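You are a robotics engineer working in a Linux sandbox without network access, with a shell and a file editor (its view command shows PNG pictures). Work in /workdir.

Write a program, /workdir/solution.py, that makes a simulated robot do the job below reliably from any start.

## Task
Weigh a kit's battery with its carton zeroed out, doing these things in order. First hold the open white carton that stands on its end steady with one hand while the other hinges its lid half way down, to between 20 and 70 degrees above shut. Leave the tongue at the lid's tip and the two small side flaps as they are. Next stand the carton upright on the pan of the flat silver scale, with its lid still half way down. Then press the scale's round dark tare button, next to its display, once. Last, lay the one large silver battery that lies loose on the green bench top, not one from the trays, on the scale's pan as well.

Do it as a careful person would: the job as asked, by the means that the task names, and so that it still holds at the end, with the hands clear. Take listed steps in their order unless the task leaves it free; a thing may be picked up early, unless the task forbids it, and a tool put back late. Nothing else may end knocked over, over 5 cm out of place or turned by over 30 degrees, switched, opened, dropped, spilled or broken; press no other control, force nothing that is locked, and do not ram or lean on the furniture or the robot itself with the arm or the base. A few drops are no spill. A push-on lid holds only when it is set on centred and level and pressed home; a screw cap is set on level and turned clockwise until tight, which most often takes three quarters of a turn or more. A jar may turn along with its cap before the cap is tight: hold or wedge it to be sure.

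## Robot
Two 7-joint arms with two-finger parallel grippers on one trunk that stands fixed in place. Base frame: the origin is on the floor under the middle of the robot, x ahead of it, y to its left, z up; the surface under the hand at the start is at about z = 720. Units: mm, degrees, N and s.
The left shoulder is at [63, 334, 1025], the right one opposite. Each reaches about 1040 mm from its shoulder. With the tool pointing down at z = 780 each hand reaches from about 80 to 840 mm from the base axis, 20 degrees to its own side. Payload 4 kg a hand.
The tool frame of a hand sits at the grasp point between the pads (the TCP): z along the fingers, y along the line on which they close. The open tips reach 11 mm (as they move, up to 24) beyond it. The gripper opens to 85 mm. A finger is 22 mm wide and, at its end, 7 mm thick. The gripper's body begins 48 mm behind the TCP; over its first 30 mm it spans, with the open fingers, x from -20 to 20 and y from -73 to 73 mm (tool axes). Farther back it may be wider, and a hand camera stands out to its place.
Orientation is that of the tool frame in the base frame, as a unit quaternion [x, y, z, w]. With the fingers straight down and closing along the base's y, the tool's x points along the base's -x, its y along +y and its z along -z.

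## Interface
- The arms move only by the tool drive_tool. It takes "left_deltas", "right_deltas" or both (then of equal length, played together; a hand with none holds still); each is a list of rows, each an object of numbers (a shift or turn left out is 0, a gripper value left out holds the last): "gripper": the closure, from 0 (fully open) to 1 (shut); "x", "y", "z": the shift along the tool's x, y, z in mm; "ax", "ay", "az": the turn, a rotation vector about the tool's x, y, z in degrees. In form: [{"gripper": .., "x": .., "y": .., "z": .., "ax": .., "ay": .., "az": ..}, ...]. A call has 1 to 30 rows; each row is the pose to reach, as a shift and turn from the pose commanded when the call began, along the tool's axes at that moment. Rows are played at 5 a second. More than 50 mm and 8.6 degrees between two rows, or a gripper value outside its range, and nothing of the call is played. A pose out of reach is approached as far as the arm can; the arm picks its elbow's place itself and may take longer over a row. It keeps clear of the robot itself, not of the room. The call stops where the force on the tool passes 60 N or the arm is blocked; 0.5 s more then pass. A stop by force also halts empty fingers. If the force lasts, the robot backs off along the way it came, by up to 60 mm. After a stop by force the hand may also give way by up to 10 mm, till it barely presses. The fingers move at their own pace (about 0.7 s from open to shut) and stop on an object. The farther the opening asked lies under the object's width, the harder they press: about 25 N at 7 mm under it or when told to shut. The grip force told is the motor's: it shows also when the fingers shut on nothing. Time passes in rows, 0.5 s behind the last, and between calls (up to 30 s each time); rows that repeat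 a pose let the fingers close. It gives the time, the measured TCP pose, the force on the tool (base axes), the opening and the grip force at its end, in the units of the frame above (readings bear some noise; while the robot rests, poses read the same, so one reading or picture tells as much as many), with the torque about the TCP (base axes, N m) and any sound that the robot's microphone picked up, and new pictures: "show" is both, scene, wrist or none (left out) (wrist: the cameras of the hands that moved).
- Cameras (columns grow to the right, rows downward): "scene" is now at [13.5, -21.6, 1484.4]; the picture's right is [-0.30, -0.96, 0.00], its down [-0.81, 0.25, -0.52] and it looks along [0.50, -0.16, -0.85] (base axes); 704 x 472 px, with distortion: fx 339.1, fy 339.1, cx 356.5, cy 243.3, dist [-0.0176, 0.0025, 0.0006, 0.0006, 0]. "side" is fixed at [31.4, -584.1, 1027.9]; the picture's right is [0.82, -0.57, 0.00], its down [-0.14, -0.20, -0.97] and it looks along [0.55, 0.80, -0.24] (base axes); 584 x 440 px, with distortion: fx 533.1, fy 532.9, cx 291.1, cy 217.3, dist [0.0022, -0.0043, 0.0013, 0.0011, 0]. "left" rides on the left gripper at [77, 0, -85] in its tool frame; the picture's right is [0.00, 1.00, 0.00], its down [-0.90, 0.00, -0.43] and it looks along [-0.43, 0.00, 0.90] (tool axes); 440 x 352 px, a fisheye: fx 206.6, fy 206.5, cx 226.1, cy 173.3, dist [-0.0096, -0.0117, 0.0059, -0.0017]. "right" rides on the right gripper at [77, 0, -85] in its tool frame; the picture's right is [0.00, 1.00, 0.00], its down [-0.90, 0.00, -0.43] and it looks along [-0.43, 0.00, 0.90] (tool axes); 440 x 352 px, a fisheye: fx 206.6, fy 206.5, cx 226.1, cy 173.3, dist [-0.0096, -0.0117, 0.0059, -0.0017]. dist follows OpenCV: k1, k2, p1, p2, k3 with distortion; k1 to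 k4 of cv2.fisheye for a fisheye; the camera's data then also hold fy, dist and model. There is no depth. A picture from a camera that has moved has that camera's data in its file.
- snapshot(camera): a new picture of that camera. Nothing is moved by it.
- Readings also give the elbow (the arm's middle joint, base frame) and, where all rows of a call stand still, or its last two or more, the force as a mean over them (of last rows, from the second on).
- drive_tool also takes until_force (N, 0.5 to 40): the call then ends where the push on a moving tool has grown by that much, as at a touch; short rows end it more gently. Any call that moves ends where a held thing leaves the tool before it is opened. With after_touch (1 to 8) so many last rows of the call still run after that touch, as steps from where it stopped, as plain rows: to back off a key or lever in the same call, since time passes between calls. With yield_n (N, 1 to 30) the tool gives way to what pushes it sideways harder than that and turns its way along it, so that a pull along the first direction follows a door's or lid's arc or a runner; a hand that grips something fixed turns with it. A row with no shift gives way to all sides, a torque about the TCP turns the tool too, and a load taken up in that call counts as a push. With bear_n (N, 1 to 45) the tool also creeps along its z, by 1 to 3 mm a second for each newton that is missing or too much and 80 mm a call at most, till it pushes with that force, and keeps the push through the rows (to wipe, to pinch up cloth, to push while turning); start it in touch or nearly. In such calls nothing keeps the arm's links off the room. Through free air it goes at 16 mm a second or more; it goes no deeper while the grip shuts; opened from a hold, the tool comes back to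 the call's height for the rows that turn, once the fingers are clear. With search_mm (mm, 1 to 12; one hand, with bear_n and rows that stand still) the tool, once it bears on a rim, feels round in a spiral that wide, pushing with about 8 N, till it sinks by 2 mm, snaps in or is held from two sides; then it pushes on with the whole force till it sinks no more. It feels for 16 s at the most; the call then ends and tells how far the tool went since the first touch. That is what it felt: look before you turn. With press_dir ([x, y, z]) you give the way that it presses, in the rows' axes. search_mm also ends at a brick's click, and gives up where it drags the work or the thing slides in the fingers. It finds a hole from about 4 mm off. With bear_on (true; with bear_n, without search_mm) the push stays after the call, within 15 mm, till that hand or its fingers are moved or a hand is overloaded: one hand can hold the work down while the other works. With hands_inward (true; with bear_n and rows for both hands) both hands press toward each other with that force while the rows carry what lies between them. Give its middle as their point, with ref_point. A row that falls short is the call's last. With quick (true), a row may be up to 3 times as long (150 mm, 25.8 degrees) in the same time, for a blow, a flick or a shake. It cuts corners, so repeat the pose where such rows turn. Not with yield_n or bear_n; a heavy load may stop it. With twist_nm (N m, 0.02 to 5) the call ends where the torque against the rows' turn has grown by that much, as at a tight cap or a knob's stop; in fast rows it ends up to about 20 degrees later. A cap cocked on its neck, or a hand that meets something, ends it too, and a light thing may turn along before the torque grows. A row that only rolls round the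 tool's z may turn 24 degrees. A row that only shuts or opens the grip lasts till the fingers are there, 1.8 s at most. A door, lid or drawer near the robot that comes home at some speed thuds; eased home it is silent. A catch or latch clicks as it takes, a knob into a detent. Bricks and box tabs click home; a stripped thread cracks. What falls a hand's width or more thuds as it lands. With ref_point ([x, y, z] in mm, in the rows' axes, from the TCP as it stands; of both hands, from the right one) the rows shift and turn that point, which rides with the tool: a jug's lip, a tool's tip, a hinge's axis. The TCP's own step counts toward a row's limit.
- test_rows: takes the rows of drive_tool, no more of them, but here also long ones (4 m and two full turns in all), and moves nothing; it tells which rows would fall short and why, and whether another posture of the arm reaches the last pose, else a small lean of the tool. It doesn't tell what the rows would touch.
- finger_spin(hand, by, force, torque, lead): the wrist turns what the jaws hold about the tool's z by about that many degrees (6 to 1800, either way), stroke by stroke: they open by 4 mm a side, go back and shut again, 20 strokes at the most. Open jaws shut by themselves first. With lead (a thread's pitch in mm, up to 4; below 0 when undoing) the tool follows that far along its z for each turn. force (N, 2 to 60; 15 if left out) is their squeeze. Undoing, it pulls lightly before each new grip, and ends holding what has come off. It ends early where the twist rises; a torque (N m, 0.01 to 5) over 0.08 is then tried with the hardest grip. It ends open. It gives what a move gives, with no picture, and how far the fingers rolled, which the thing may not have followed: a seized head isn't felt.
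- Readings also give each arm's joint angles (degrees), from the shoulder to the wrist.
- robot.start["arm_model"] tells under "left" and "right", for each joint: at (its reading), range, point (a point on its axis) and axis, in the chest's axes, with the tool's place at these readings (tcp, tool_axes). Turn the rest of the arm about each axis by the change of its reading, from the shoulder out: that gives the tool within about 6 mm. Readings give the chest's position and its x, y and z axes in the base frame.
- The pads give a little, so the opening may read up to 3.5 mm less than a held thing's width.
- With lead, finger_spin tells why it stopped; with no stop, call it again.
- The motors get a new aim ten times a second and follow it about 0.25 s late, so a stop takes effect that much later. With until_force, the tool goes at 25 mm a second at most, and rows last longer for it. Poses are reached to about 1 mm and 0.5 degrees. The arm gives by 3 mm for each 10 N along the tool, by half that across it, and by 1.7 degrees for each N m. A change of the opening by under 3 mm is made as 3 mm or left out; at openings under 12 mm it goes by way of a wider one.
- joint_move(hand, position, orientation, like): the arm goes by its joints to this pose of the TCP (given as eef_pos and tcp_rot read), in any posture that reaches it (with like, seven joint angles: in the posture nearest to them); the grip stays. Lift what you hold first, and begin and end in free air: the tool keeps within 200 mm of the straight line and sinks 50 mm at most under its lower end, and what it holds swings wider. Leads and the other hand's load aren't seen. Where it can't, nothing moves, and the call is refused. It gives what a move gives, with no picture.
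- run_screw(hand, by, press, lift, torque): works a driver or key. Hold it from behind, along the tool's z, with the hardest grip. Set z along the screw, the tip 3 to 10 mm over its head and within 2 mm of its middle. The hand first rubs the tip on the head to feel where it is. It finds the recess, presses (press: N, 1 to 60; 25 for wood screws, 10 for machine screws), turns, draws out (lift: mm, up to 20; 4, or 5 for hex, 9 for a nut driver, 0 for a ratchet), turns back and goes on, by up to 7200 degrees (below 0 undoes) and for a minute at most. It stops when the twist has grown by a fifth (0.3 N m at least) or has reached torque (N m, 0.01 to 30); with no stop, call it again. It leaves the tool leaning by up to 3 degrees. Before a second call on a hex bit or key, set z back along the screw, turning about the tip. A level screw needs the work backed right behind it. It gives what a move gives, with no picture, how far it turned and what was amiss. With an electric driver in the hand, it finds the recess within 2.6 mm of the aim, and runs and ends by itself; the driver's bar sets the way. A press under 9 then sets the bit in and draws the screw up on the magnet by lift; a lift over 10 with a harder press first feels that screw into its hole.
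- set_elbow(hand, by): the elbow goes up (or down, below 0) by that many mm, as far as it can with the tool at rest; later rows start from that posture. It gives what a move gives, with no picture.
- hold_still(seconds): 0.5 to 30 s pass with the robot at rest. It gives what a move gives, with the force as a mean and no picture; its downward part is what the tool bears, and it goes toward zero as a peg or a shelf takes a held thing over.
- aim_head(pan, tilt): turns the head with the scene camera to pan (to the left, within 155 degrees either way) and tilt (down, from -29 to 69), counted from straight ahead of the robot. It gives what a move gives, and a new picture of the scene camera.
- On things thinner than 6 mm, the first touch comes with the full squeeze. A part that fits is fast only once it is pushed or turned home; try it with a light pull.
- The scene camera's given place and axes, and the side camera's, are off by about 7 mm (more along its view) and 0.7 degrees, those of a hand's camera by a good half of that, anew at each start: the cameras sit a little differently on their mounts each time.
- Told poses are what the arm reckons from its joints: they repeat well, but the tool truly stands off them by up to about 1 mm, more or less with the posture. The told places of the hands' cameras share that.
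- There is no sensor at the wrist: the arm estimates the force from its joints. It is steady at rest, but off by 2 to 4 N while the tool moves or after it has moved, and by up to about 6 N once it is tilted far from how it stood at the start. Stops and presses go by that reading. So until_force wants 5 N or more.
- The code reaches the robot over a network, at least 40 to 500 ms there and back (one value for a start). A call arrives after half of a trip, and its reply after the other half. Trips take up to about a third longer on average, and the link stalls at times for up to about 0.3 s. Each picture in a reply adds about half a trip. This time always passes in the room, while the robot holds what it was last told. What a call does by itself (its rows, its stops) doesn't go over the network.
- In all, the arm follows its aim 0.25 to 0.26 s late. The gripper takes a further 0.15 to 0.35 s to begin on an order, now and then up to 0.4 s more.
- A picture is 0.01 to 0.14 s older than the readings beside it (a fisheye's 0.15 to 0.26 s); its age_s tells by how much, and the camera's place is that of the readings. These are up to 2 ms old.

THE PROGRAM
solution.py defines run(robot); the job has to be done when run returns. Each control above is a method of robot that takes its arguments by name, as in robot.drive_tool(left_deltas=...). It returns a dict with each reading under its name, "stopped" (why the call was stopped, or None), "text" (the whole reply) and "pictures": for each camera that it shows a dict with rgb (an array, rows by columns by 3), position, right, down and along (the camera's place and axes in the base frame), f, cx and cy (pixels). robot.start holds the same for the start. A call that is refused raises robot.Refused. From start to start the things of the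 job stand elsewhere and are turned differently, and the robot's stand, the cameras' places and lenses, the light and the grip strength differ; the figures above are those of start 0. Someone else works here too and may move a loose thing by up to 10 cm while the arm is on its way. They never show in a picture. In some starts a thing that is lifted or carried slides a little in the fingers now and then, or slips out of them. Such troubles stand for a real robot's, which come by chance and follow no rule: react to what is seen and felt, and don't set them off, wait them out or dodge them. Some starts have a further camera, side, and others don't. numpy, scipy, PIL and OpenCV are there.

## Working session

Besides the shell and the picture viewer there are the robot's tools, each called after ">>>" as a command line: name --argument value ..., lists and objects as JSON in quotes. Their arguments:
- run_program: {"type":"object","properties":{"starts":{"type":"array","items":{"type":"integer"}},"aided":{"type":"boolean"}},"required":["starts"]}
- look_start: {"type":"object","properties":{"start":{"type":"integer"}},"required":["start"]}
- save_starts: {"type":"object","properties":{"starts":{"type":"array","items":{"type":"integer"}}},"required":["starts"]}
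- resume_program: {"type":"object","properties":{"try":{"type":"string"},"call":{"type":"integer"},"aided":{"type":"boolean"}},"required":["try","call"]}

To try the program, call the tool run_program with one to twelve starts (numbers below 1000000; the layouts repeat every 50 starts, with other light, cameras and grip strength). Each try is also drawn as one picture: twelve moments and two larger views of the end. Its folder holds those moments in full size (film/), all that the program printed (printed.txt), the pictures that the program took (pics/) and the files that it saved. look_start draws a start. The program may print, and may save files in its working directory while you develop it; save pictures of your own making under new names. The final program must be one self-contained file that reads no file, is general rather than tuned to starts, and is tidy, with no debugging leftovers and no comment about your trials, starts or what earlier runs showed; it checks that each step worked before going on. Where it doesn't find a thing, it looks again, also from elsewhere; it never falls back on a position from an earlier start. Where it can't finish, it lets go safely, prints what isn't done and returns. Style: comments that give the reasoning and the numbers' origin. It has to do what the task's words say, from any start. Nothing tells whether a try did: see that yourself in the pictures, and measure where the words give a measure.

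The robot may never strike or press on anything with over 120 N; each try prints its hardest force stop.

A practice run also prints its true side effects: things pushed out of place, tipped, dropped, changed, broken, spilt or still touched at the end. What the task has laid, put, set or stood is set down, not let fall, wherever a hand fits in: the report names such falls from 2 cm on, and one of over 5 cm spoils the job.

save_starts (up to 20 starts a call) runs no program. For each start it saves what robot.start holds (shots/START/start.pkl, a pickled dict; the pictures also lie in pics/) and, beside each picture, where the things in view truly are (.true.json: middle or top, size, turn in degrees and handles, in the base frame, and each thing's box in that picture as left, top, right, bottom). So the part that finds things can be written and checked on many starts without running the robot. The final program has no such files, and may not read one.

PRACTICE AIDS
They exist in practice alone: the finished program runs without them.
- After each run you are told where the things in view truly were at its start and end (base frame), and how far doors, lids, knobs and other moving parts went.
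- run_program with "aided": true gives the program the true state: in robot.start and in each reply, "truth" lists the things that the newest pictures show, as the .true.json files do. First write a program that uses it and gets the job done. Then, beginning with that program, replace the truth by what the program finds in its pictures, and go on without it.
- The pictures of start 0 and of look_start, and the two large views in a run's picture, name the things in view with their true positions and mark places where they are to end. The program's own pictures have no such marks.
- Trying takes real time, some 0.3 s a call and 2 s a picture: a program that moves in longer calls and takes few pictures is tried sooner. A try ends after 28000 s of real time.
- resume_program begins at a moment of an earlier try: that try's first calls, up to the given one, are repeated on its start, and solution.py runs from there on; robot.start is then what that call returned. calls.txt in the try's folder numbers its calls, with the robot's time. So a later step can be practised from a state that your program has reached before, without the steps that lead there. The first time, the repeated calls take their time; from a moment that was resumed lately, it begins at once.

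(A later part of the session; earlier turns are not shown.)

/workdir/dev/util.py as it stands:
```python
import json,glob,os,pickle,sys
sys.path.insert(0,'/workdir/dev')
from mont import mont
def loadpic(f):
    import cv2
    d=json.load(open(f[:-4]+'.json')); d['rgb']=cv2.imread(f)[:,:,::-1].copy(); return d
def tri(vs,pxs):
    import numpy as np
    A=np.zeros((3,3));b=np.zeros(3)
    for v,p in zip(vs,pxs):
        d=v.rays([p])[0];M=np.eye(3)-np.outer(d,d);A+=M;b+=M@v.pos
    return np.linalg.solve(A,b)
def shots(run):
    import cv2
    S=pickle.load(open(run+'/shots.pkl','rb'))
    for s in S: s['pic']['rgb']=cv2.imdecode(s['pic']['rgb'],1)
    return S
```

>>> run_program --starts '[30,31,32,33,34,35,36,37,38,39]'

```text
start 30: the program ran to its end; ended at 303 s after 197 calls; force stops 0; side effects: none; picture: runs/022_start30/film.png
truly, at the start (base frame, mm): bar-marked carton middle [541.0, 61.0, 769.0], turned -159.0 degrees; bar-marked carton lid middle [547.0, 46.0, 827.0], turned to 118.0 degrees (shut 0.0, open 150.0); packing scale pan top [718.0, 130.0, 738.0], turned -90.0 degrees; packing scale tare button middle [614.0, 75.0, 739.0], slid to -0.0 (shut 0.0, open 2.0); large battery middle [356.0, -127.0, 724.0], turned 67.0 degrees; bar-marked carton seam-side flap middle [572.0, 70.0, 824.0], turned to 100.0 degrees (shut 0.0, open 120.0); bar-marked carton tongue middle [549.0, 40.0, 841.0], turned to 106.0 degrees (shut 18.0, open 108.0); bar-marked carton plain-side flap middle [512.0, 48.0, 824.0], turned to 100.0 degrees (shut 0.0, open 120.0); kit tub lid middle [660.0, -335.0, 826.0], turned 90.0 degrees; clear kit tub middle [660.0, -335.0, 770.0], turned 90.0 degrees; rubber stamp middle [630.0, -30.0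, 759.0], turned 95.0 degrees; ink pad middle [680.0, -150.0, 728.0], turned 90.0 degrees; sealed kit carton middle [630.0, 350.0, 731.0], turned 170.0 degrees; packing scale middle [700.0, 130.0, 729.0], turned -90.0 degrees; sealed kit carton middle [620.0, 480.0, 731.0], turned -175.0 degrees; lot card middle [850.0, -150.0, 720.0], turned 99.0 degrees
truly, at the end (base frame, mm): bar-marked carton middle [743.0, 165.0, 787.0], turned -159.0 degrees; bar-marked carton lid middle [745.0, 161.0, 843.0], turned to 46.3 degrees (shut 0.0, open 150.0); packing scale pan top [718.0, 130.0, 738.0], turned -90.0 degrees; packing scale tare button middle [614.0, 75.0, 739.0], slid to -0.0 (shut 0.0, open 2.0); large battery middle [678.0, 118.0, 742.0], turned 91.0 degrees; kit tub lid middle [660.0, -335.0, 826.0], turned 90.0 degrees; sealed kit carton middle [630.0, 350.0, 731.0], turned 170.0 degrees; clear kit tub middle [660.0, -335.0, 770.0], turned 90.0 degrees; sealed kit carton middle [620.0, 480.0, 731.0], turned -175.0 degrees; bar-marked carton plain-side flap middle [714.0, 152.0, 842.0], turned to 99.4 degrees (shut 0.0, open 120.0); rubber stamp middle [630.0, -30.0, 759.0], turned 95.0 degrees; tester power switch middle [455.0, 647.0, 768.0], slid to -0.0 (shut 0.0, open 12.0); bar-marked carton tongue middle [741.0, 172.0, 854.0], turned to 106.1 degrees (shut 18.0, open 108.0); ink pad middle [680.0, -150.0, 728.0], turned 90.0 degrees; bar-marked carton seam-side flap middle [774.0, 175.0, 842.0], turned to 99.4 degrees (shut 0.0, open 120.0); test key middle [454.0, 702.0, 765.0], slid to -0.0 (shut 0.0, open 4.0)
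truly, parts that move: bar-marked carton lid turns from 0 (shut) to 150 (open) degrees: 118 at the start, 44.9 to 118 on the way, 46.3 at the end; packing scale tare button slides from 0 (shut) to 2 (open) mm: -0 at the start, -0 to -0 on the way, -0 at the end; bar-marked carton seam-side flap turns from 0 (shut) to 120 (open) degrees: 100 at the start, 99.4 to 100 on the way, 99.4 at the end; bar-marked carton tongue turns from 18 (shut) to 108 (open) degrees: 106 at the start, 106 to 106.1 on the way, 106.1 at the end; bar-marked carton plain-side flap turns from 0 (shut) to 120 (open) degrees: 100 at the start, 99.4 to 100 on the way, 99.4 at the end; tester power switch slides from 0 (shut) to 12 (open) mm: -0 at the start, -0 to -0 on the way, -0 at the end; test key slides from 0 (shut) to 4 (open) mm: -0 at the start, -0 to -0 on the way, -0 at the end; add key slides from 0 (shut) to 4 (open) mm: -0 at the start, -0 to -0 on the way, -0 at the end
Trouble: the battery is not where it was.
Done: the carton stands on the pan with its lid at about 45 degrees, the scale is tared and the battery lies on the pan.

start 31: the program ran to its end; ended at 310 s after 179 calls; force stops 0; side effects: none; picture: runs/022_start31/film.png
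truly, at the start (base frame, mm): bar-marked carton middle [442.0, 45.0, 769.0], turned -161.0 degrees; bar-marked carton lid middle [447.0, 30.0, 827.0], turned to 118.0 degrees (shut 0.0, open 150.0); packing scale pan top [618.0, 130.0, 738.0], turned -90.0 degrees; packing scale tare button middle [514.0, 75.0, 739.0], slid to -0.0 (shut 0.0, open 2.0); large battery middle [389.0, -174.0, 724.0], turned -98.0 degrees; bar-marked carton tongue middle [449.0, 23.0, 841.0], turned to 106.0 degrees (shut 18.0, open 108.0); bar-marked carton plain-side flap middle [412.0, 33.0, 824.0], turned to 100.0 degrees (shut 0.0, open 120.0); rubber stamp middle [530.0, -30.0, 759.0], turned 95.0 degrees; sealed kit carton middle [530.0, 350.0, 731.0], turned 170.0 degrees; kit tub lid middle [560.0, -335.0, 826.0], turned 90.0 degrees; ink pad middle [580.0, -150.0, 728.0], turned 90.0 degrees; packing scale middle [600.0, 130.0, 729.0], turned -90.0 degrees; clear kit tub middle [560.0, -335.0, 770.0], turned 90.0 degrees; sealed kit carton middle [520.0, 480.0, 731.0], turned -175.0 degrees; black parts bag middle [718.0, 431.0, 742.0]; parts scoop middle [720.0, -15.0, 741.0], turned -175.0 degrees
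truly, at the end (base frame, mm): bar-marked carton middle [644.0, 157.0, 787.0], turned -132.0 degrees; bar-marked carton lid middle [647.0, 154.0, 843.0], turned to 48.6 degrees (shut 0.0, open 150.0); packing scale pan top [618.0, 130.0, 738.0], turned -90.0 degrees; packing scale tare button middle [514.0, 75.0, 739.0], slid to -0.0 (shut 0.0, open 2.0); large battery middle [599.0, 84.0, 742.0], turned 0.0 degrees; kit tub lid middle [560.0, -335.0, 826.0], turned 90.0 degrees; sealed kit carton middle [530.0, 350.0, 731.0], turned 170.0 degrees; clear kit tub middle [560.0, -335.0, 770.0], turned 90.0 degrees; bar-marked carton tongue middle [639.0, 161.0, 855.0], turned to 106.2 degrees (shut 18.0, open 108.0); sealed kit carton middle [520.0, 480.0, 731.0], turned -175.0 degrees; bar-marked carton plain-side flap middle [624.0, 132.0, 842.0], turned to 99.2 degrees (shut 0.0, open 120.0); ink pad middle [580.0, -150.0, 728.0], turned 90.0 degrees; rubber stamp middle [530.0, -30.0, 759.0], turned 95.0 degrees; packing scale middle [600.0, 130.0, 729.0], turned -90.0 degrees; tester power switch middle [355.0, 647.0, 768.0], slid to -0.0 (shut 0.0, open 12.0); black parts bag middle [718.0, 431.0, 742.0]
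truly, parts that move: bar-marked carton lid turns from 0 (shut) to 150 (open) degrees: 118 at the start, 46.6 to 118 on the way, 48.6 at the end; packing scale tare button slides from 0 (shut) to 2 (open) mm: -0 at the start, -0 to -0 on the way, -0 at the end; bar-marked carton tongue turns from 18 (shut) to 108 (open) degrees: 106 at the start, 106 to 106.2 on the way, 106.2 at the end; bar-marked carton plain-side flap turns from 0 (shut) to 120 (open) degrees: 100 at the start, 99.2 to 100 on the way, 99.2 at the end; tester power switch slides from 0 (shut) to 12 (open) mm: -0 at the start, -0 to -0 on the way, -0 at the end; test key slides from 0 (shut) to 4 (open) mm: -0 at the start, -0 to -0 on the way, -0 at the end; bar-marked carton seam-side flap turns from 0 (shut) to 120 (open) degrees: 100 at the start, 99.2 to 100 on the way, 99.2 at the end; add key slides from 0 (shut) to 4 (open) mm: -0 at the start, -0 to -0 on the way, -0 at the end
Trouble: the battery is not where it was.
Done: the carton stands on the pan with its lid at about 45 degrees, the scale is tared and the battery lies on the pan.

start 32: the program ran to its end; ended at 258 s after 200 calls; force stops 0; side effects: none; picture: runs/022_start32/film.png
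truly, at the start (base frame, mm): bar-marked carton middle [402.0, 56.0, 769.0], turned 14.0 degrees; bar-marked carton lid middle [398.0, 71.0, 827.0], turned to 118.0 degrees (shut 0.0, open 150.0); packing scale pan top [618.0, 130.0, 738.0], turned -90.0 degrees; packing scale tare button middle [514.0, 75.0, 739.0], slid to -0.0 (shut 0.0, open 2.0); large battery middle [277.0, -36.0, 724.0], turned 2.0 degrees; bar-marked carton tongue middle [396.0, 78.0, 841.0], turned to 106.0 degrees (shut 18.0, open 108.0); bar-marked carton plain-side flap middle [433.0, 66.0, 824.0], turned to 100.0 degrees (shut 0.0, open 120.0); bar-marked carton seam-side flap middle [370.0, 50.0, 824.0], turned to 100.0 degrees (shut 0.0, open 120.0); sealed kit carton middle [530.0, 350.0, 731.0], turned 170.0 degrees; rubber stamp middle [530.0, -30.0, 759.0], turned 95.0 degrees; sealed kit carton middle [520.0, 480.0, 731.0], turned -175.0 degrees; kit tub lid middle [560.0, -335.0, 826.0], turned 90.0 degrees; ink pad middle [580.0, -150.0, 728.0], turned 90.0 degrees; packing scale middle [600.0, 130.0, 729.0], turned -90.0 degrees; clear kit tub middle [560.0, -335.0, 770.0], turned 90.0 degrees; black parts bag middle [718.0, 431.0, 742.0]
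truly, at the end (base frame, mm): bar-marked carton middle [658.0, 155.0, 787.0], turned -75.0 degrees; bar-marked carton lid middle [662.0, 156.0, 843.0], turned to 45.9 degrees (shut 0.0, open 150.0); packing scale pan top [618.0, 130.0, 738.0], turned -90.0 degrees; packing scale tare button middle [514.0, 75.0, 739.0], slid to -0.0 (shut 0.0, open 2.0); large battery middle [614.0, 86.0, 742.0], turned 0.0 degrees; kit tub lid middle [560.0, -335.0, 826.0], turned 90.0 degrees; sealed kit carton middle [530.0, 350.0, 731.0], turned 170.0 degrees; clear kit tub middle [560.0, -335.0, 770.0], turned 90.0 degrees; sealed kit carton middle [520.0, 480.0, 731.0], turned -175.0 degrees; bar-marked carton seam-side flap middle [652.0, 187.0, 842.0], turned to 99.3 degrees (shut 0.0, open 120.0); bar-marked carton tongue middle [652.0, 153.0, 854.0], turned to 106.1 degrees (shut 18.0, open 108.0); ink pad middle [580.0, -150.0, 728.0], turned 90.0 degrees; rubber stamp middle [530.0, -30.0, 759.0], turned 95.0 degrees; bar-marked carton plain-side flap middle [668.0, 124.0, 842.0], turned to 99.3 degrees (shut 0.0, open 120.0); packing scale middle [600.0, 130.0, 729.0], turned -90.0 degrees; tester power switch middle [355.0, 647.0, 768.0], slid to -0.0 (shut 0.0, open 12.0)
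truly, parts that move: bar-marked carton lid turns from 0 (shut) to 150 (open) degrees: 118 at the start, 44.2 to 118 on the way, 45.9 at the end; packing scale tare button slides from 0 (shut) to 2 (open) mm: -0 at the start, -0 to -0 on the way, -0 at the end; bar-marked carton tongue turns from 18 (shut) to 108 (open) degrees: 106 at the start, 106 to 106.1 on the way, 106.1 at the end; bar-marked carton plain-side flap turns from 0 (shut) to 120 (open) degrees: 100 at the start, 99.3 to 100 on the way, 99.3 at the end; bar-marked carton seam-side flap turns from 0 (shut) to 120 (open) degrees: 100 at the start, 99.3 to 100 on the way, 99.3 at the end; tester power switch slides from 0 (shut) to 12 (open) mm: -0 at the start, -0 to -0 on the way, -0 at the end; test key slides from 0 (shut) to 4 (open) mm: -0 at the start, -0 to -0 on the way, -0 at the end; add key slides from 0 (shut) to 4 (open) mm: -0 at the start, -0 to -0 on the way, -0 at the end
Trouble: the battery slipped out of the fingers.
Done: the carton stands on the pan with its lid at about 43 degrees, the scale is tared and the battery lies on the pan.

start 33: the program ran to its end; ended at 270 s after 168 calls; force stops 0; side effects: none; picture: runs/022_start33/film.png
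truly, at the start (base frame, mm): bar-marked carton middle [485.0, 70.0, 769.0], turned -165.0 degrees; bar-marked carton lid middle [489.0, 55.0, 827.0], turned to 118.0 degrees (shut 0.0, open 150.0); packing scale pan top [668.0, 130.0, 738.0], turned -90.0 degrees; packing scale tare button middle [564.0, 75.0, 739.0], slid to -0.0 (shut 0.0, open 2.0); large battery middle [394.0, -308.0, 724.0], turned 44.0 degrees; bar-marked carton tongue middle [491.0, 48.0, 841.0], turned to 106.0 degrees (shut 18.0, open 108.0); kit tub lid middle [610.0, -335.0, 826.0], turned 90.0 degrees; rubber stamp middle [580.0, -30.0, 759.0], turned 95.0 degrees; bar-marked carton plain-side flap middle [454.0, 60.0, 824.0], turned to 100.0 degrees (shut 0.0, open 120.0); bar-marked carton seam-side flap middle [517.0, 76.0, 824.0], turned to 100.0 degrees (shut 0.0, open 120.0); ink pad middle [630.0, -150.0, 728.0], turned 90.0 degrees; clear kit tub middle [610.0, -335.0, 770.0], turned 90.0 degrees; sealed kit carton middle [580.0, 350.0, 731.0], turned 170.0 degrees; sealed kit carton middle [570.0, 480.0, 731.0], turned -175.0 degrees; parts scoop middle [770.0, -15.0, 741.0], turned -175.0 degrees; lot card middle [800.0, -150.0, 720.0], turned 99.0 degrees
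truly, at the end (base frame, mm): bar-marked carton middle [701.0, 157.0, 787.0], turned -135.0 degrees; bar-marked carton lid middle [704.0, 154.0, 843.0], turned to 46.2 degrees (shut 0.0, open 150.0); packing scale pan top [668.0, 130.0, 738.0], turned -90.0 degrees; packing scale tare button middle [564.0, 75.0, 739.0], slid to -0.0 (shut 0.0, open 2.0); large battery middle [624.0, 110.0, 742.0], turned 90.0 degrees; kit tub lid middle [610.0, -335.0, 826.0], turned 90.0 degrees; sealed kit carton middle [580.0, 350.0, 731.0], turned 170.0 degrees; clear kit tub middle [610.0, -335.0, 770.0], turned 90.0 degrees; sealed kit carton middle [570.0, 480.0, 731.0], turned -175.0 degrees; rubber stamp middle [580.0, -30.0, 759.0], turned 95.0 degrees; bar-marked carton tongue middle [696.0, 162.0, 854.0], turned to 106.1 degrees (shut 18.0, open 108.0); bar-marked carton plain-side flap middle [680.0, 133.0, 842.0], turned to 99.3 degrees (shut 0.0, open 120.0); ink pad middle [630.0, -150.0, 728.0], turned 90.0 degrees; bar-marked carton seam-side flap middle [725.0, 179.0, 842.0], turned to 99.3 degrees (shut 0.0, open 120.0); tester power switch middle [405.0, 647.0, 768.0], slid to -0.0 (shut 0.0, open 12.0); packing scale middle [650.0, 130.0, 729.0], turned -90.0 degrees
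truly, parts that move: bar-marked carton lid turns from 0 (shut) to 150 (open) degrees: 118 at the start, 44.7 to 118 on the way, 46.2 at the end; packing scale tare button slides from 0 (shut) to 2 (open) mm: -0 at the start, -0 to -0 on the way, -0 at the end; bar-marked carton tongue turns from 18 (shut) to 108 (open) degrees: 106 at the start, 106 to 106.1 on the way, 106.1 at the end; bar-marked carton plain-side flap turns from 0 (shut) to 120 (open) degrees: 100 at the start, 99.3 to 100 on the way, 99.3 at the end; bar-marked carton seam-side flap turns from 0 (shut) to 120 (open) degrees: 100 at the start, 99.3 to 100 on the way, 99.3 at the end; tester power switch slides from 0 (shut) to 12 (open) mm: -0 at the start, -0 to -0 on the way, -0 at the end; test key slides from 0 (shut) to 4 (open) mm: -0 at the start, -0 to -0 on the way, -0 at the end; add key slides from 0 (shut) to 4 (open) mm: -0 at the start, -0 to -0 on the way, -0 at the end
Trouble: the battery is not where it was.
Done: the carton stands on the pan with its lid at about 45 degrees, the scale is tared and the battery lies on the pan.

start 34: the program ran to its end; ended at 253 s after 153 calls; force stops 0; side effects: none; picture: runs/022_start34/film.png
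truly, at the start (base frame, mm): bar-marked carton middle [406.0, 170.0, 769.0], turned 56.0 degrees; bar-marked carton lid middle [393.0, 179.0, 827.0], turned to 118.0 degrees (shut 0.0, open 150.0); packing scale pan top [618.0, 180.0, 738.0], turned -90.0 degrees; packing scale tare button middle [514.0, 125.0, 739.0], slid to -0.0 (shut 0.0, open 2.0); large battery middle [363.0, -48.0, 724.0], turned 162.0 degrees; sealed kit carton middle [530.0, 400.0, 731.0], turned 170.0 degrees; sealed kit carton middle [520.0, 530.0, 731.0], turned -175.0 degrees; kit tub lid middle [560.0, -285.0, 826.0], turned 90.0 degrees; black parts bag middle [718.0, 481.0, 742.0]; rubber stamp middle [530.0, 20.0, 759.0], turned 95.0 degrees; bar-marked carton plain-side flap middle [422.0, 198.0, 824.0], turned to 100.0 degrees (shut 0.0, open 120.0); bar-marked carton seam-side flap middle [386.0, 144.0, 824.0], turned to 100.0 degrees (shut 0.0, open 120.0); bar-marked carton tongue middle [387.0, 183.0, 841.0], turned to 106.0 degrees (shut 18.0, open 108.0); ink pad middle [580.0, -100.0, 728.0], turned 90.0 degrees; clear kit tub middle [560.0, -285.0, 770.0], turned 90.0 degrees; packing scale middle [600.0, 180.0, 729.0], turned -90.0 degrees
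truly, at the end (base frame, mm): bar-marked carton middle [648.0, 206.0, 787.0], turned 116.0 degrees; bar-marked carton lid middle [644.0, 204.0, 843.0], turned to 46.1 degrees (shut 0.0, open 150.0); packing scale pan top [618.0, 180.0, 738.0], turned -90.0 degrees; packing scale tare button middle [514.0, 125.0, 739.0], slid to -0.0 (shut 0.0, open 2.0); large battery middle [601.0, 134.0, 742.0], turned 0.0 degrees; kit tub lid middle [560.0, -285.0, 826.0], turned 90.0 degrees; clear kit tub middle [560.0, -285.0, 770.0], turned 90.0 degrees; bar-marked carton plain-side flap middle [632.0, 234.0, 842.0], turned to 99.2 degrees (shut 0.0, open 120.0); sealed kit carton middle [530.0, 400.0, 731.0], turned 170.0 degrees; bar-marked carton tongue middle [654.0, 209.0, 854.0], turned to 106.2 degrees (shut 18.0, open 108.0); sealed kit carton middle [520.0, 530.0, 731.0], turned -175.0 degrees; ink pad middle [580.0, -100.0, 728.0], turned 90.0 degrees; packing scale middle [600.0, 180.0, 729.0], turned -90.0 degrees; rubber stamp middle [530.0, 20.0, 759.0], turned 95.0 degrees; tape dispenser middle [740.0, -290.0, 756.0], turned 114.0 degrees; black parts bag middle [718.0, 481.0, 742.0]
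truly, parts that move: bar-marked carton lid turns from 0 (shut) to 150 (open) degrees: 118 at the start, 44.3 to 118 on the way, 46.1 at the end; packing scale tare button slides from 0 (shut) to 2 (open) mm: -0 at the start, -0 to -0 on the way, -0 at the end; bar-marked carton plain-side flap turns from 0 (shut) to 120 (open) degrees: 100 at the start, 99.2 to 100 on the way, 99.2 at the end; bar-marked carton seam-side flap turns from 0 (shut) to 120 (open) degrees: 100 at the start, 99.2 to 100 on the way, 99.2 at the end; bar-marked carton tongue turns from 18 (shut) to 108 (open) degrees: 106 at the start, 106 to 106.2 on the way, 106.2 at the end; tester power switch slides from 0 (shut) to 12 (open) mm: -0 at the start, -0 to -0 on the way, -0 at the end
Done: the carton stands on the pan with its lid at about 42 degrees, the scale is tared and the battery lies on the pan.

start 35: the program ran to its end; ended at 247 s after 159 calls; force stops 0; side effects: none; picture: runs/022_start35/film.png
truly, at the start (base frame, mm): bar-marked carton middle [422.0, 113.0, 769.0], turned 144.0 degrees; bar-marked carton lid middle [413.0, 100.0, 827.0], turned to 118.0 degrees (shut 0.0, open 150.0); packing scale pan top [618.0, 130.0, 738.0], turned -90.0 degrees; packing scale tare button middle [514.0, 75.0, 739.0], slid to -0.0 (shut 0.0, open 2.0); large battery middle [315.0, 71.0, 724.0], turned 58.0 degrees; rubber stamp middle [530.0, -30.0, 759.0], turned 95.0 degrees; bar-marked carton seam-side flap middle [447.0, 93.0, 824.0], turned to 100.0 degrees (shut 0.0, open 120.0); ink pad middle [580.0, -150.0, 728.0], turned 90.0 degrees; bar-marked carton tongue middle [409.0, 94.0, 841.0], turned to 106.0 degrees (shut 18.0, open 108.0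); kit tub lid middle [560.0, -335.0, 826.0], turned 90.0 degrees; sealed kit carton middle [530.0, 350.0, 731.0], turned 170.0 degrees; sealed kit carton middle [520.0, 480.0, 731.0], turned -175.0 degrees; bar-marked carton plain-side flap middle [395.0, 130.0, 824.0], turned to 100.0 degrees (shut 0.0, open 120.0); clear kit tub middle [560.0, -335.0, 770.0], turned 90.0 degrees; parts scoop middle [720.0, -15.0, 741.0], turned -175.0 degrees; lot card middle [750.0, -150.0, 720.0], turned 99.0 degrees
truly, at the end (base frame, mm): bar-marked carton middle [657.0, 155.0, 787.0], turned 100.0 degrees; bar-marked carton lid middle [652.0, 154.0, 843.0], turned to 46.8 degrees (shut 0.0, open 150.0); packing scale pan top [618.0, 130.0, 738.0], turned -90.0 degrees; packing scale tare button middle [514.0, 75.0, 739.0], slid to -0.0 (shut 0.0, open 2.0); large battery middle [612.0, 88.0, 742.0], turned 0.0 degrees; kit tub lid middle [560.0, -335.0, 826.0], turned 90.0 degrees; sealed kit carton middle [530.0, 350.0, 731.0], turned 170.0 degrees; clear kit tub middle [560.0, -335.0, 770.0], turned 90.0 degrees; sealed kit carton middle [520.0, 480.0, 731.0], turned -175.0 degrees; bar-marked carton tongue middle [663.0, 156.0, 855.0], turned to 106.2 degrees (shut 18.0, open 108.0); ink pad middle [580.0, -150.0, 728.0], turned 90.0 degrees; rubber stamp middle [530.0, -30.0, 759.0], turned 95.0 degrees; bar-marked carton seam-side flap middle [660.0, 123.0, 842.0], turned to 99.2 degrees (shut 0.0, open 120.0); packing scale middle [600.0, 130.0, 729.0], turned -90.0 degrees; tester power switch middle [355.0, 647.0, 768.0], slid to -0.0 (shut 0.0, open 12.0); black parts bag middle [718.0, 431.0, 742.0]
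truly, parts that move: bar-marked carton lid turns from 0 (shut) to 150 (open) degrees: 118 at the start, 45.1 to 118 on the way, 46.8 at the end; packing scale tare button slides from 0 (shut) to 2 (open) mm: -0 at the start, -0 to -0 on the way, -0 at the end; bar-marked carton seam-side flap turns from 0 (shut) to 120 (open) degrees: 100 at the start, 99.2 to 100 on the way, 99.2 at the end; bar-marked carton tongue turns from 18 (shut) to 108 (open) degrees: 106 at the start, 106 to 106.2 on the way, 106.2 at the end; bar-marked carton plain-side flap turns from 0 (shut) to 120 (open) degrees: 100 at the start, 99.2 to 100 on the way, 99.2 at the end; tester power switch slides from 0 (shut) to 12 (open) mm: -0 at the start, -0 to -0 on the way, -0 at the end; test key slides from 0 (shut) to 4 (open) mm: -0 at the start, -0 to -0 on the way, -0 at the end
Done: the carton stands on the pan with its lid at about 44 degrees, the scale is tared and the battery lies on the pan.

start 36: the program ran to its end; ended at 470 s after 293 calls; force stops 0; side effects: none; picture: runs/022_start36/film.png
truly, at the start (base frame, mm): bar-marked carton middle [489.0, 30.0, 769.0], turned -1.0 degrees; bar-marked carton lid middle [489.0, 46.0, 827.0], turned to 118.0 degrees (shut 0.0, open 150.0); packing scale pan top [668.0, 180.0, 738.0], turned -90.0 degrees; packing scale tare button middle [564.0, 125.0, 739.0], slid to -0.0 (shut 0.0, open 2.0); large battery middle [328.0, -161.0, 724.0], turned 67.0 degrees; bar-marked carton tongue middle [489.0, 53.0, 841.0], turned to 106.0 degrees (shut 18.0, open 108.0); bar-marked carton plain-side flap middle [521.0, 32.0, 824.0], turned to 100.0 degrees (shut 0.0, open 120.0); packing scale middle [650.0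, 180.0, 729.0], turned -90.0 degrees; sealed kit carton middle [580.0, 400.0, 731.0], turned 170.0 degrees; rubber stamp middle [580.0, 20.0, 759.0], turned 95.0 degrees; kit tub lid middle [610.0, -285.0, 826.0], turned 90.0 degrees; clear kit tub middle [610.0, -285.0, 770.0], turned 90.0 degrees; sealed kit carton middle [570.0, 530.0, 731.0], turned -175.0 degrees; ink pad middle [630.0, -100.0, 728.0], turned 90.0 degrees; parts scoop middle [770.0, 35.0, 741.0], turned -175.0 degrees; black parts bag middle [768.0, 481.0, 742.0]
truly, at the end (base frame, mm): bar-marked carton middle [696.0, 222.0, 787.0], turned 13.0 degrees; bar-marked carton lid middle [695.0, 226.0, 843.0], turned to 48.2 degrees (shut 0.0, open 150.0); packing scale pan top [668.0, 180.0, 738.0], turned -90.0 degrees; packing scale tare button middle [564.0, 125.0, 739.0], slid to -0.0 (shut 0.0, open 2.0); large battery middle [628.0, 167.0, 742.0], turned 91.0 degrees; bar-marked carton tongue middle [697.0, 215.0, 855.0], turned to 106.1 degrees (shut 18.0, open 108.0); kit tub lid middle [610.0, -285.0, 826.0], turned 90.0 degrees; clear kit tub middle [610.0, -285.0, 770.0], turned 90.0 degrees; sealed kit carton middle [580.0, 400.0, 731.0], turned 170.0 degrees; ink pad middle [630.0, -100.0, 728.0], turned 90.0 degrees; packing scale middle [650.0, 180.0, 729.0], turned -90.0 degrees; rubber stamp middle [580.0, 20.0, 759.0], turned 95.0 degrees; sealed kit carton middle [570.0, 530.0, 731.0], turned -175.0 degrees; tape dispenser middle [790.0, -290.0, 756.0], turned 114.0 degrees; lot card middle [800.0, -100.0, 720.0], turned 99.0 degrees; black parts bag middle [768.0, 481.0, 742.0]
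truly, parts that move: bar-marked carton lid turns from 0 (shut) to 150 (open) degrees: 118 at the start, 46.6 to 118 on the way, 48.2 at the end; packing scale tare button slides from 0 (shut) to 2 (open) mm: -0 at the start, -0 to -0 on the way, -0 at the end; bar-marked carton tongue turns from 18 (shut) to 108 (open) degrees: 106 at the start, 106 to 106.1 on the way, 106.1 at the end; bar-marked carton plain-side flap turns from 0 (shut) to 120 (open) degrees: 100 at the start, 99.3 to 100 on the way, 99.3 at the end; tester power switch slides from 0 (shut) to 12 (open) mm: -0 at the start, -0 to -0 on the way, -0 at the end; test key slides from 0 (shut) to 4 (open) mm: -0 at the start, -0 to -0 on the way, -0 at the end; bar-marked carton seam-side flap turns from 0 (shut) to 120 (open) degrees: 100 at the start, 99.3 to 100 on the way, 99.3 at the end
Trouble: the battery slipped out of the fingers.
Trouble: the battery slipped out of the fingers.
Trouble: the battery slipped out of the fingers.
Done: the carton stands on the pan with its lid at about 46 degrees, the scale is tared and the battery lies on the pan.

start 37: the program ran to its end; ended at 315 s after 182 calls; force stops 0; side effects: none; picture: runs/022_start37/film.png
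truly, at the start (base frame, mm): bar-marked carton middle [471.0, 76.0, 769.0], turned 33.0 degrees; bar-marked carton lid middle [463.0, 89.0, 827.0], turned to 118.0 degrees (shut 0.0, open 150.0); packing scale pan top [668.0, 180.0, 738.0], turned -90.0 degrees; packing scale tare button middle [564.0, 125.0, 739.0], slid to -0.0 (shut 0.0, open 2.0); large battery middle [273.0, -200.0, 724.0], turned -82.0 degrees; sealed kit carton middle [580.0, 400.0, 731.0], turned 170.0 degrees; bar-marked carton plain-side flap middle [497.0, 95.0, 824.0], turned to 100.0 degrees (shut 0.0, open 120.0); bar-marked carton tongue middle [459.0, 95.0, 841.0], turned to 106.0 degrees (shut 18.0, open 108.0); kit tub lid middle [610.0, -285.0, 826.0], turned 90.0 degrees; packing scale middle [650.0, 180.0, 729.0], turned -90.0 degrees; bar-marked carton seam-side flap middle [443.0, 60.0, 824.0], turned to 100.0 degrees (shut 0.0, open 120.0); clear kit tub middle [610.0, -285.0, 770.0], turned 90.0 degrees; sealed kit carton middle [570.0, 530.0, 731.0], turned -175.0 degrees; ink pad middle [630.0, -100.0, 728.0], turned 90.0 degrees; rubber stamp middle [580.0, 20.0, 759.0], turned 95.0 degrees; black parts bag middle [768.0, 481.0, 742.0]
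truly, at the end (base frame, mm): bar-marked carton middle [697.0, 216.0, 787.0], turned 18.0 degrees; bar-marked carton lid middle [696.0, 220.0, 843.0], turned to 48.6 degrees (shut 0.0, open 150.0); packing scale pan top [668.0, 180.0, 738.0], turned -90.0 degrees; packing scale tare button middle [564.0, 125.0, 739.0], slid to -0.0 (shut 0.0, open 2.0); large battery middle [633.0, 171.0, 742.0], turned 90.0 degrees; kit tub lid middle [610.0, -285.0, 826.0], turned 90.0 degrees; clear kit tub middle [610.0, -285.0, 770.0], turned 90.0 degrees; sealed kit carton middle [580.0, 400.0, 731.0], turned 170.0 degrees; bar-marked carton tongue middle [699.0, 210.0, 855.0], turned to 106.2 degrees (shut 18.0, open 108.0); sealed kit carton middle [570.0, 530.0, 731.0], turned -175.0 degrees; bar-marked carton plain-side flap middle [727.0, 228.0, 842.0], turned to 99.2 degrees (shut 0.0, open 120.0); ink pad middle [630.0, -100.0, 728.0], turned 90.0 degrees; packing scale middle [650.0, 180.0, 729.0], turned -90.0 degrees; rubber stamp middle [580.0, 20.0, 759.0], turned 95.0 degrees; tester power switch middle [405.0, 697.0, 768.0], slid to -0.0 (shut 0.0, open 12.0)
truly, parts that move: bar-marked carton lid turns from 0 (shut) to 150 (open) degrees: 118 at the start, 46.7 to 118 on the way, 48.6 at the end; packing scale tare button slides from 0 (shut) to 2 (open) mm: -0 at the start, -0 to -0 on the way, -0 at the end; bar-marked carton plain-side flap turns from 0 (shut) to 120 (open) degrees: 100 at the start, 99.2 to 100 on the way, 99.2 at the end; bar-marked carton tongue turns from 18 (shut) to 108 (open) degrees: 106 at the start, 106 to 106.2 on the way, 106.2 at the end; bar-marked carton seam-side flap turns from 0 (shut) to 120 (open) degrees: 100 at the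 start, 99.2 to 100 on the way, 99.2 at the end; tester power switch slides from 0 (shut) to 12 (open) mm: -0 at the start, -0 to -0 on the way, -0 at the end; test key slides from 0 (shut) to 4 (open) mm: -0 at the start, -0 to -0 on the way, -0 at the end
Done: the carton stands on the pan with its lid at about 47 degrees, the scale is tared and the battery lies on the pan.

start 38: the program ran to its end; ended at 233 s after 165 calls; force stops 0; side effects: none; picture: runs/022_start38/film.png
truly, at the start (base frame, mm): bar-marked carton middle [406.0, -9.0, 769.0], turned -25.0 degrees; bar-marked carton lid middle [413.0, 5.0, 827.0], turned to 118.0 degrees (shut 0.0, open 150.0); packing scale pan top [618.0, 80.0, 738.0], turned -90.0 degrees; packing scale tare button middle [514.0, 25.0, 739.0], slid to -0.0 (shut 0.0, open 2.0); large battery middle [255.0, -185.0, 724.0], turned -178.0 degrees; bar-marked carton tongue middle [416.0, 12.0, 841.0], turned to 106.0 degrees (shut 18.0, open 108.0); bar-marked carton plain-side flap middle [436.0, -20.0, 824.0], turned to 100.0 degrees (shut 0.0, open 120.0); bar-marked carton seam-side flap middle [378.0, 6.0, 824.0], turned to 100.0 degrees (shut 0.0, open 120.0); kit tub lid middle [560.0, -385.0, 826.0], turned 90.0 degrees; packing scale middle [600.0, 80.0, 729.0], turned -90.0 degrees; sealed kit carton middle [530.0, 300.0, 731.0], turned 170.0 degrees; clear kit tub middle [560.0, -385.0, 770.0], turned 90.0 degrees; rubber stamp middle [530.0, -80.0, 759.0], turned 95.0 degrees; ink pad middle [580.0, -200.0, 728.0], turned 90.0 degrees; sealed kit carton middle [520.0, 430.0, 731.0], turned -175.0 degrees; black parts bag middle [718.0, 381.0, 742.0]
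truly, at the end (base frame, mm): bar-marked carton middle [642.0, 125.0, 787.0], turned 4.0 degrees; bar-marked carton lid middle [641.0, 130.0, 844.0], turned to 49.8 degrees (shut 0.0, open 150.0); packing scale pan top [618.0, 80.0, 738.0], turned -90.0 degrees; packing scale tare button middle [514.0, 25.0, 739.0], slid to -0.0 (shut 0.0, open 2.0); large battery middle [577.0, 66.0, 742.0], turned 90.0 degrees; kit tub lid middle [560.0, -385.0, 826.0], turned 90.0 degrees; sealed kit carton middle [530.0, 300.0, 731.0], turned 170.0 degrees; sealed kit carton middle [520.0, 430.0, 731.0], turned -175.0 degrees; rubber stamp middle [530.0, -80.0, 759.0], turned 95.0 degrees; clear kit tub middle [560.0, -385.0, 770.0], turned 90.0 degrees; ink pad middle [580.0, -200.0, 728.0], turned 90.0 degrees; bar-marked carton tongue middle [642.0, 119.0, 856.0], turned to 106.1 degrees (shut 18.0, open 108.0); tester power switch middle [355.0, 597.0, 768.0], slid to -0.0 (shut 0.0, open 12.0); bar-marked carton plain-side flap middle [673.0, 130.0, 842.0], turned to 99.2 degrees (shut 0.0, open 120.0); test key middle [354.0, 652.0, 765.0], slid to -0.0 (shut 0.0, open 4.0); black parts bag middle [718.0, 381.0, 742.0]
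truly, parts that move: bar-marked carton lid turns from 0 (shut) to 150 (open) degrees: 118 at the start, 48.1 to 118 on the way, 49.8 at the end; packing scale tare button slides from 0 (shut) to 2 (open) mm: -0 at the start, -0 to -0 on the way, -0 at the end; bar-marked carton tongue turns from 18 (shut) to 108 (open) degrees: 106 at the start, 106 to 106.1 on the way, 106.1 at the end; bar-marked carton plain-side flap turns from 0 (shut) to 120 (open) degrees: 100 at the start, 99.2 to 100 on the way, 99.2 at the end; bar-marked carton seam-side flap turns from 0 (shut) to 120 (open) degrees: 100 at the start, 99.3 to 100 on the way, 99.3 at the end; tester power switch slides from 0 (shut) to 12 (open) mm: -0 at the start, -0 to -0 on the way, -0 at the end; test key slides from 0 (shut) to 4 (open) mm: -0 at the start, -0 to -0 on the way, -0 at the end; add key slides from 0 (shut) to 4 (open) mm: -0 at the start, -0 to -0 on the way, -0 at the end
Done: the carton stands on the pan with its lid at about 49 degrees, the scale is tared and the battery lies on the pan.

start 39: the program ran to its end; ended at 235 s after 162 calls; force stops 0; side effects: none; picture: runs/022_start39/film.png
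truly, at the start (base frame, mm): bar-marked carton middle [480.0, 119.0, 769.0], turned -56.0 degrees; bar-marked carton lid middle [493.0, 128.0, 827.0], turned to 118.0 degrees (shut 0.0, open 150.0); packing scale pan top [668.0, 180.0, 738.0], turned -90.0 degrees; packing scale tare button middle [564.0, 125.0, 739.0], slid to -0.0 (shut 0.0, open 2.0); large battery middle [323.0, -190.0, 724.0], turned -81.0 degrees; kit tub lid middle [610.0, -285.0, 826.0], turned 90.0 degrees; bar-marked carton plain-side flap middle [500.0, 93.0, 824.0], turned to 100.0 degrees (shut 0.0, open 120.0); bar-marked carton tongue middle [499.0, 132.0, 841.0], turned to 106.0 degrees (shut 18.0, open 108.0); bar-marked carton seam-side flap middle [464.0, 147.0, 824.0], turned to 100.0 degrees (shut 0.0, open 120.0); rubber stamp middle [580.0, 20.0, 759.0], turned 95.0 degrees; sealed kit carton middle [580.0, 400.0, 731.0], turned 170.0 degrees; clear kit tub middle [610.0, -285.0, 770.0], turned 90.0 degrees; ink pad middle [630.0, -100.0, 728.0], turned 90.0 degrees; sealed kit carton middle [570.0, 530.0, 731.0], turned -175.0 degrees; packing scale middle [650.0, 180.0, 729.0], turned -90.0 degrees; lot card middle [800.0, -100.0, 720.0], turned 99.0 degrees
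truly, at the end (base frame, mm): bar-marked carton middle [694.0, 215.0, 787.0], turned -26.0 degrees; bar-marked carton lid middle [696.0, 218.0, 842.0], turned to 39.5 degrees (shut 0.0, open 150.0); packing scale pan top [668.0, 180.0, 738.0], turned -90.0 degrees; packing scale tare button middle [564.0, 125.0, 739.0], slid to -0.0 (shut 0.0, open 2.0); large battery middle [660.0, 130.0, 742.0], turned 1.0 degrees; kit tub lid middle [610.0, -285.0, 826.0], turned 90.0 degrees; clear kit tub middle [610.0, -285.0, 770.0], turned 90.0 degrees; sealed kit carton middle [580.0, 400.0, 731.0], turned 170.0 degrees; bar-marked carton tongue middle [690.0, 207.0, 852.0], turned to 106.1 degrees (shut 18.0, open 108.0); sealed kit carton middle [570.0, 530.0, 731.0], turned -175.0 degrees; ink pad middle [630.0, -100.0, 728.0], turned 90.0 degrees; packing scale middle [650.0, 180.0, 729.0], turned -90.0 degrees; rubber stamp middle [580.0, 20.0, 759.0], turned 95.0 degrees; tester power switch middle [405.0, 697.0, 768.0], slid to -0.0 (shut 0.0, open 12.0)
truly, parts that move: bar-marked carton lid turns from 0 (shut) to 150 (open) degrees: 118 at the start, 37.4 to 118 on the way, 39.5 at the end; packing scale tare button slides from 0 (shut) to 2 (open) mm: -0 at the start, -0 to -0 on the way, -0 at the end; bar-marked carton plain-side flap turns from 0 (shut) to 120 (open) degrees: 100 at the start, 99.2 to 100 on the way, 99.2 at the end; bar-marked carton tongue turns from 18 (shut) to 108 (open) degrees: 106 at the start, 106 to 106.1 on the way, 106.1 at the end; bar-marked carton seam-side flap turns from 0 (shut) to 120 (open) degrees: 100 at the start, 99.2 to 100 on the way, 99.2 at the end; tester power switch slides from 0 (shut) to 12 (open) mm: -0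 at the start, -0 to -0 on the way, -0 at the end; test key slides from 0 (shut) to 4 (open) mm: -0 at the start, -0 to -0 on the way, -0 at the end
Done: the carton stands on the pan with its lid at about 38 degrees, the scale is tared and the battery lies on the pan.
```

```bash
cd /workdir; md5sum solution.py dev/solution_021.py; wc -l solution.py; cat dev/m2.py; for s in 30 31 32 33 34 35 36 37 38 39; do echo "== $s"; ls runs/022_start$s/pics/*.png | tail -6 | xargs -n1 basename | tr '\n' ' '; echo; done
```

```text
8b5ff7f022e5693a443561f3a3221ba4  solution.py
8b5ff7f022e5693a443561f3a3221ba4  dev/solution_021.py
1918 solution.py
import sys,cv2,numpy as np,glob
exec(open('/workdir/dev/util.py').read())
ims=[];lab=[]
for a in sys.argv[3:]:
    r,ks=a.split(':')
    for k in ks.split(','):
        f=glob.glob(f'/workdir/runs/{r}/pics/{int(k):03d}_*.png')[0]; ims.append(cv2.imread(f)); lab.append(r[-3:]+' '+f.split('/')[-1][:-4])
mont(ims,'/workdir/dev/m.png',int(sys.argv[1]),float(sys.argv[2]),labels=lab)
== 30
205_left.png 208_left.png 217_left.png 222_left.png 223_right.png 224_scene.png 
== 31
187_right.png 191_right.png 199_right.png 205_left.png 206_right.png 207_scene.png 
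== 32
206_left.png 209_left.png 218_left.png 223_left.png 224_right.png 226_scene.png 
== 33
175_left.png 178_left.png 186_left.png 192_left.png 193_right.png 194_scene.png 
== 34
157_left.png 160_left.png 169_left.png 174_left.png 175_right.png 176_scene.png 
== 35
166_left.png 169_left.png 178_left.png 184_left.png 185_right.png 186_scene.png 
== 36
306_left.png 309_left.png 318_left.png 323_left.png 324_right.png 325_scene.png 
== 37
191_left.png 195_left.png 203_left.png 209_left.png 210_right.png 211_scene.png 
== 38
170_left.png 173_left.png 182_left.png 187_left.png 188_right.png 189_scene.png 
== 39
168_left.png 171_left.png 180_left.png 186_left.png 187_right.png 188_scene.png 
```

```bash
cd /workdir; python dev/m2.py 3 1.3 022_start30:217 022_start31:199 022_start32:218 022_start33:186 022_start34:169 022_start35:178 && cp dev/m.png dev/m_a.png; python dev/m2.py 2 1.6 022_start36:318 022_start37:203 022_start38:180 022_start39:180 2>&1 | tail -1; python dev/m2.py 2 1.6 022_start36:318 022_start37:203 022_start38:182 022_start39:180 && cp dev/m.png dev/m_b.png; ls -la dev/m_a.png dev/m_b.png
```

```text
IndexError: list index out of range
-rw-r--r-- 1 agent agent 2024168 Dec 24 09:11 dev/m_a.png
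-rw-r--r-- 1 agent agent 1971419 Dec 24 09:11 dev/m_b.png
```

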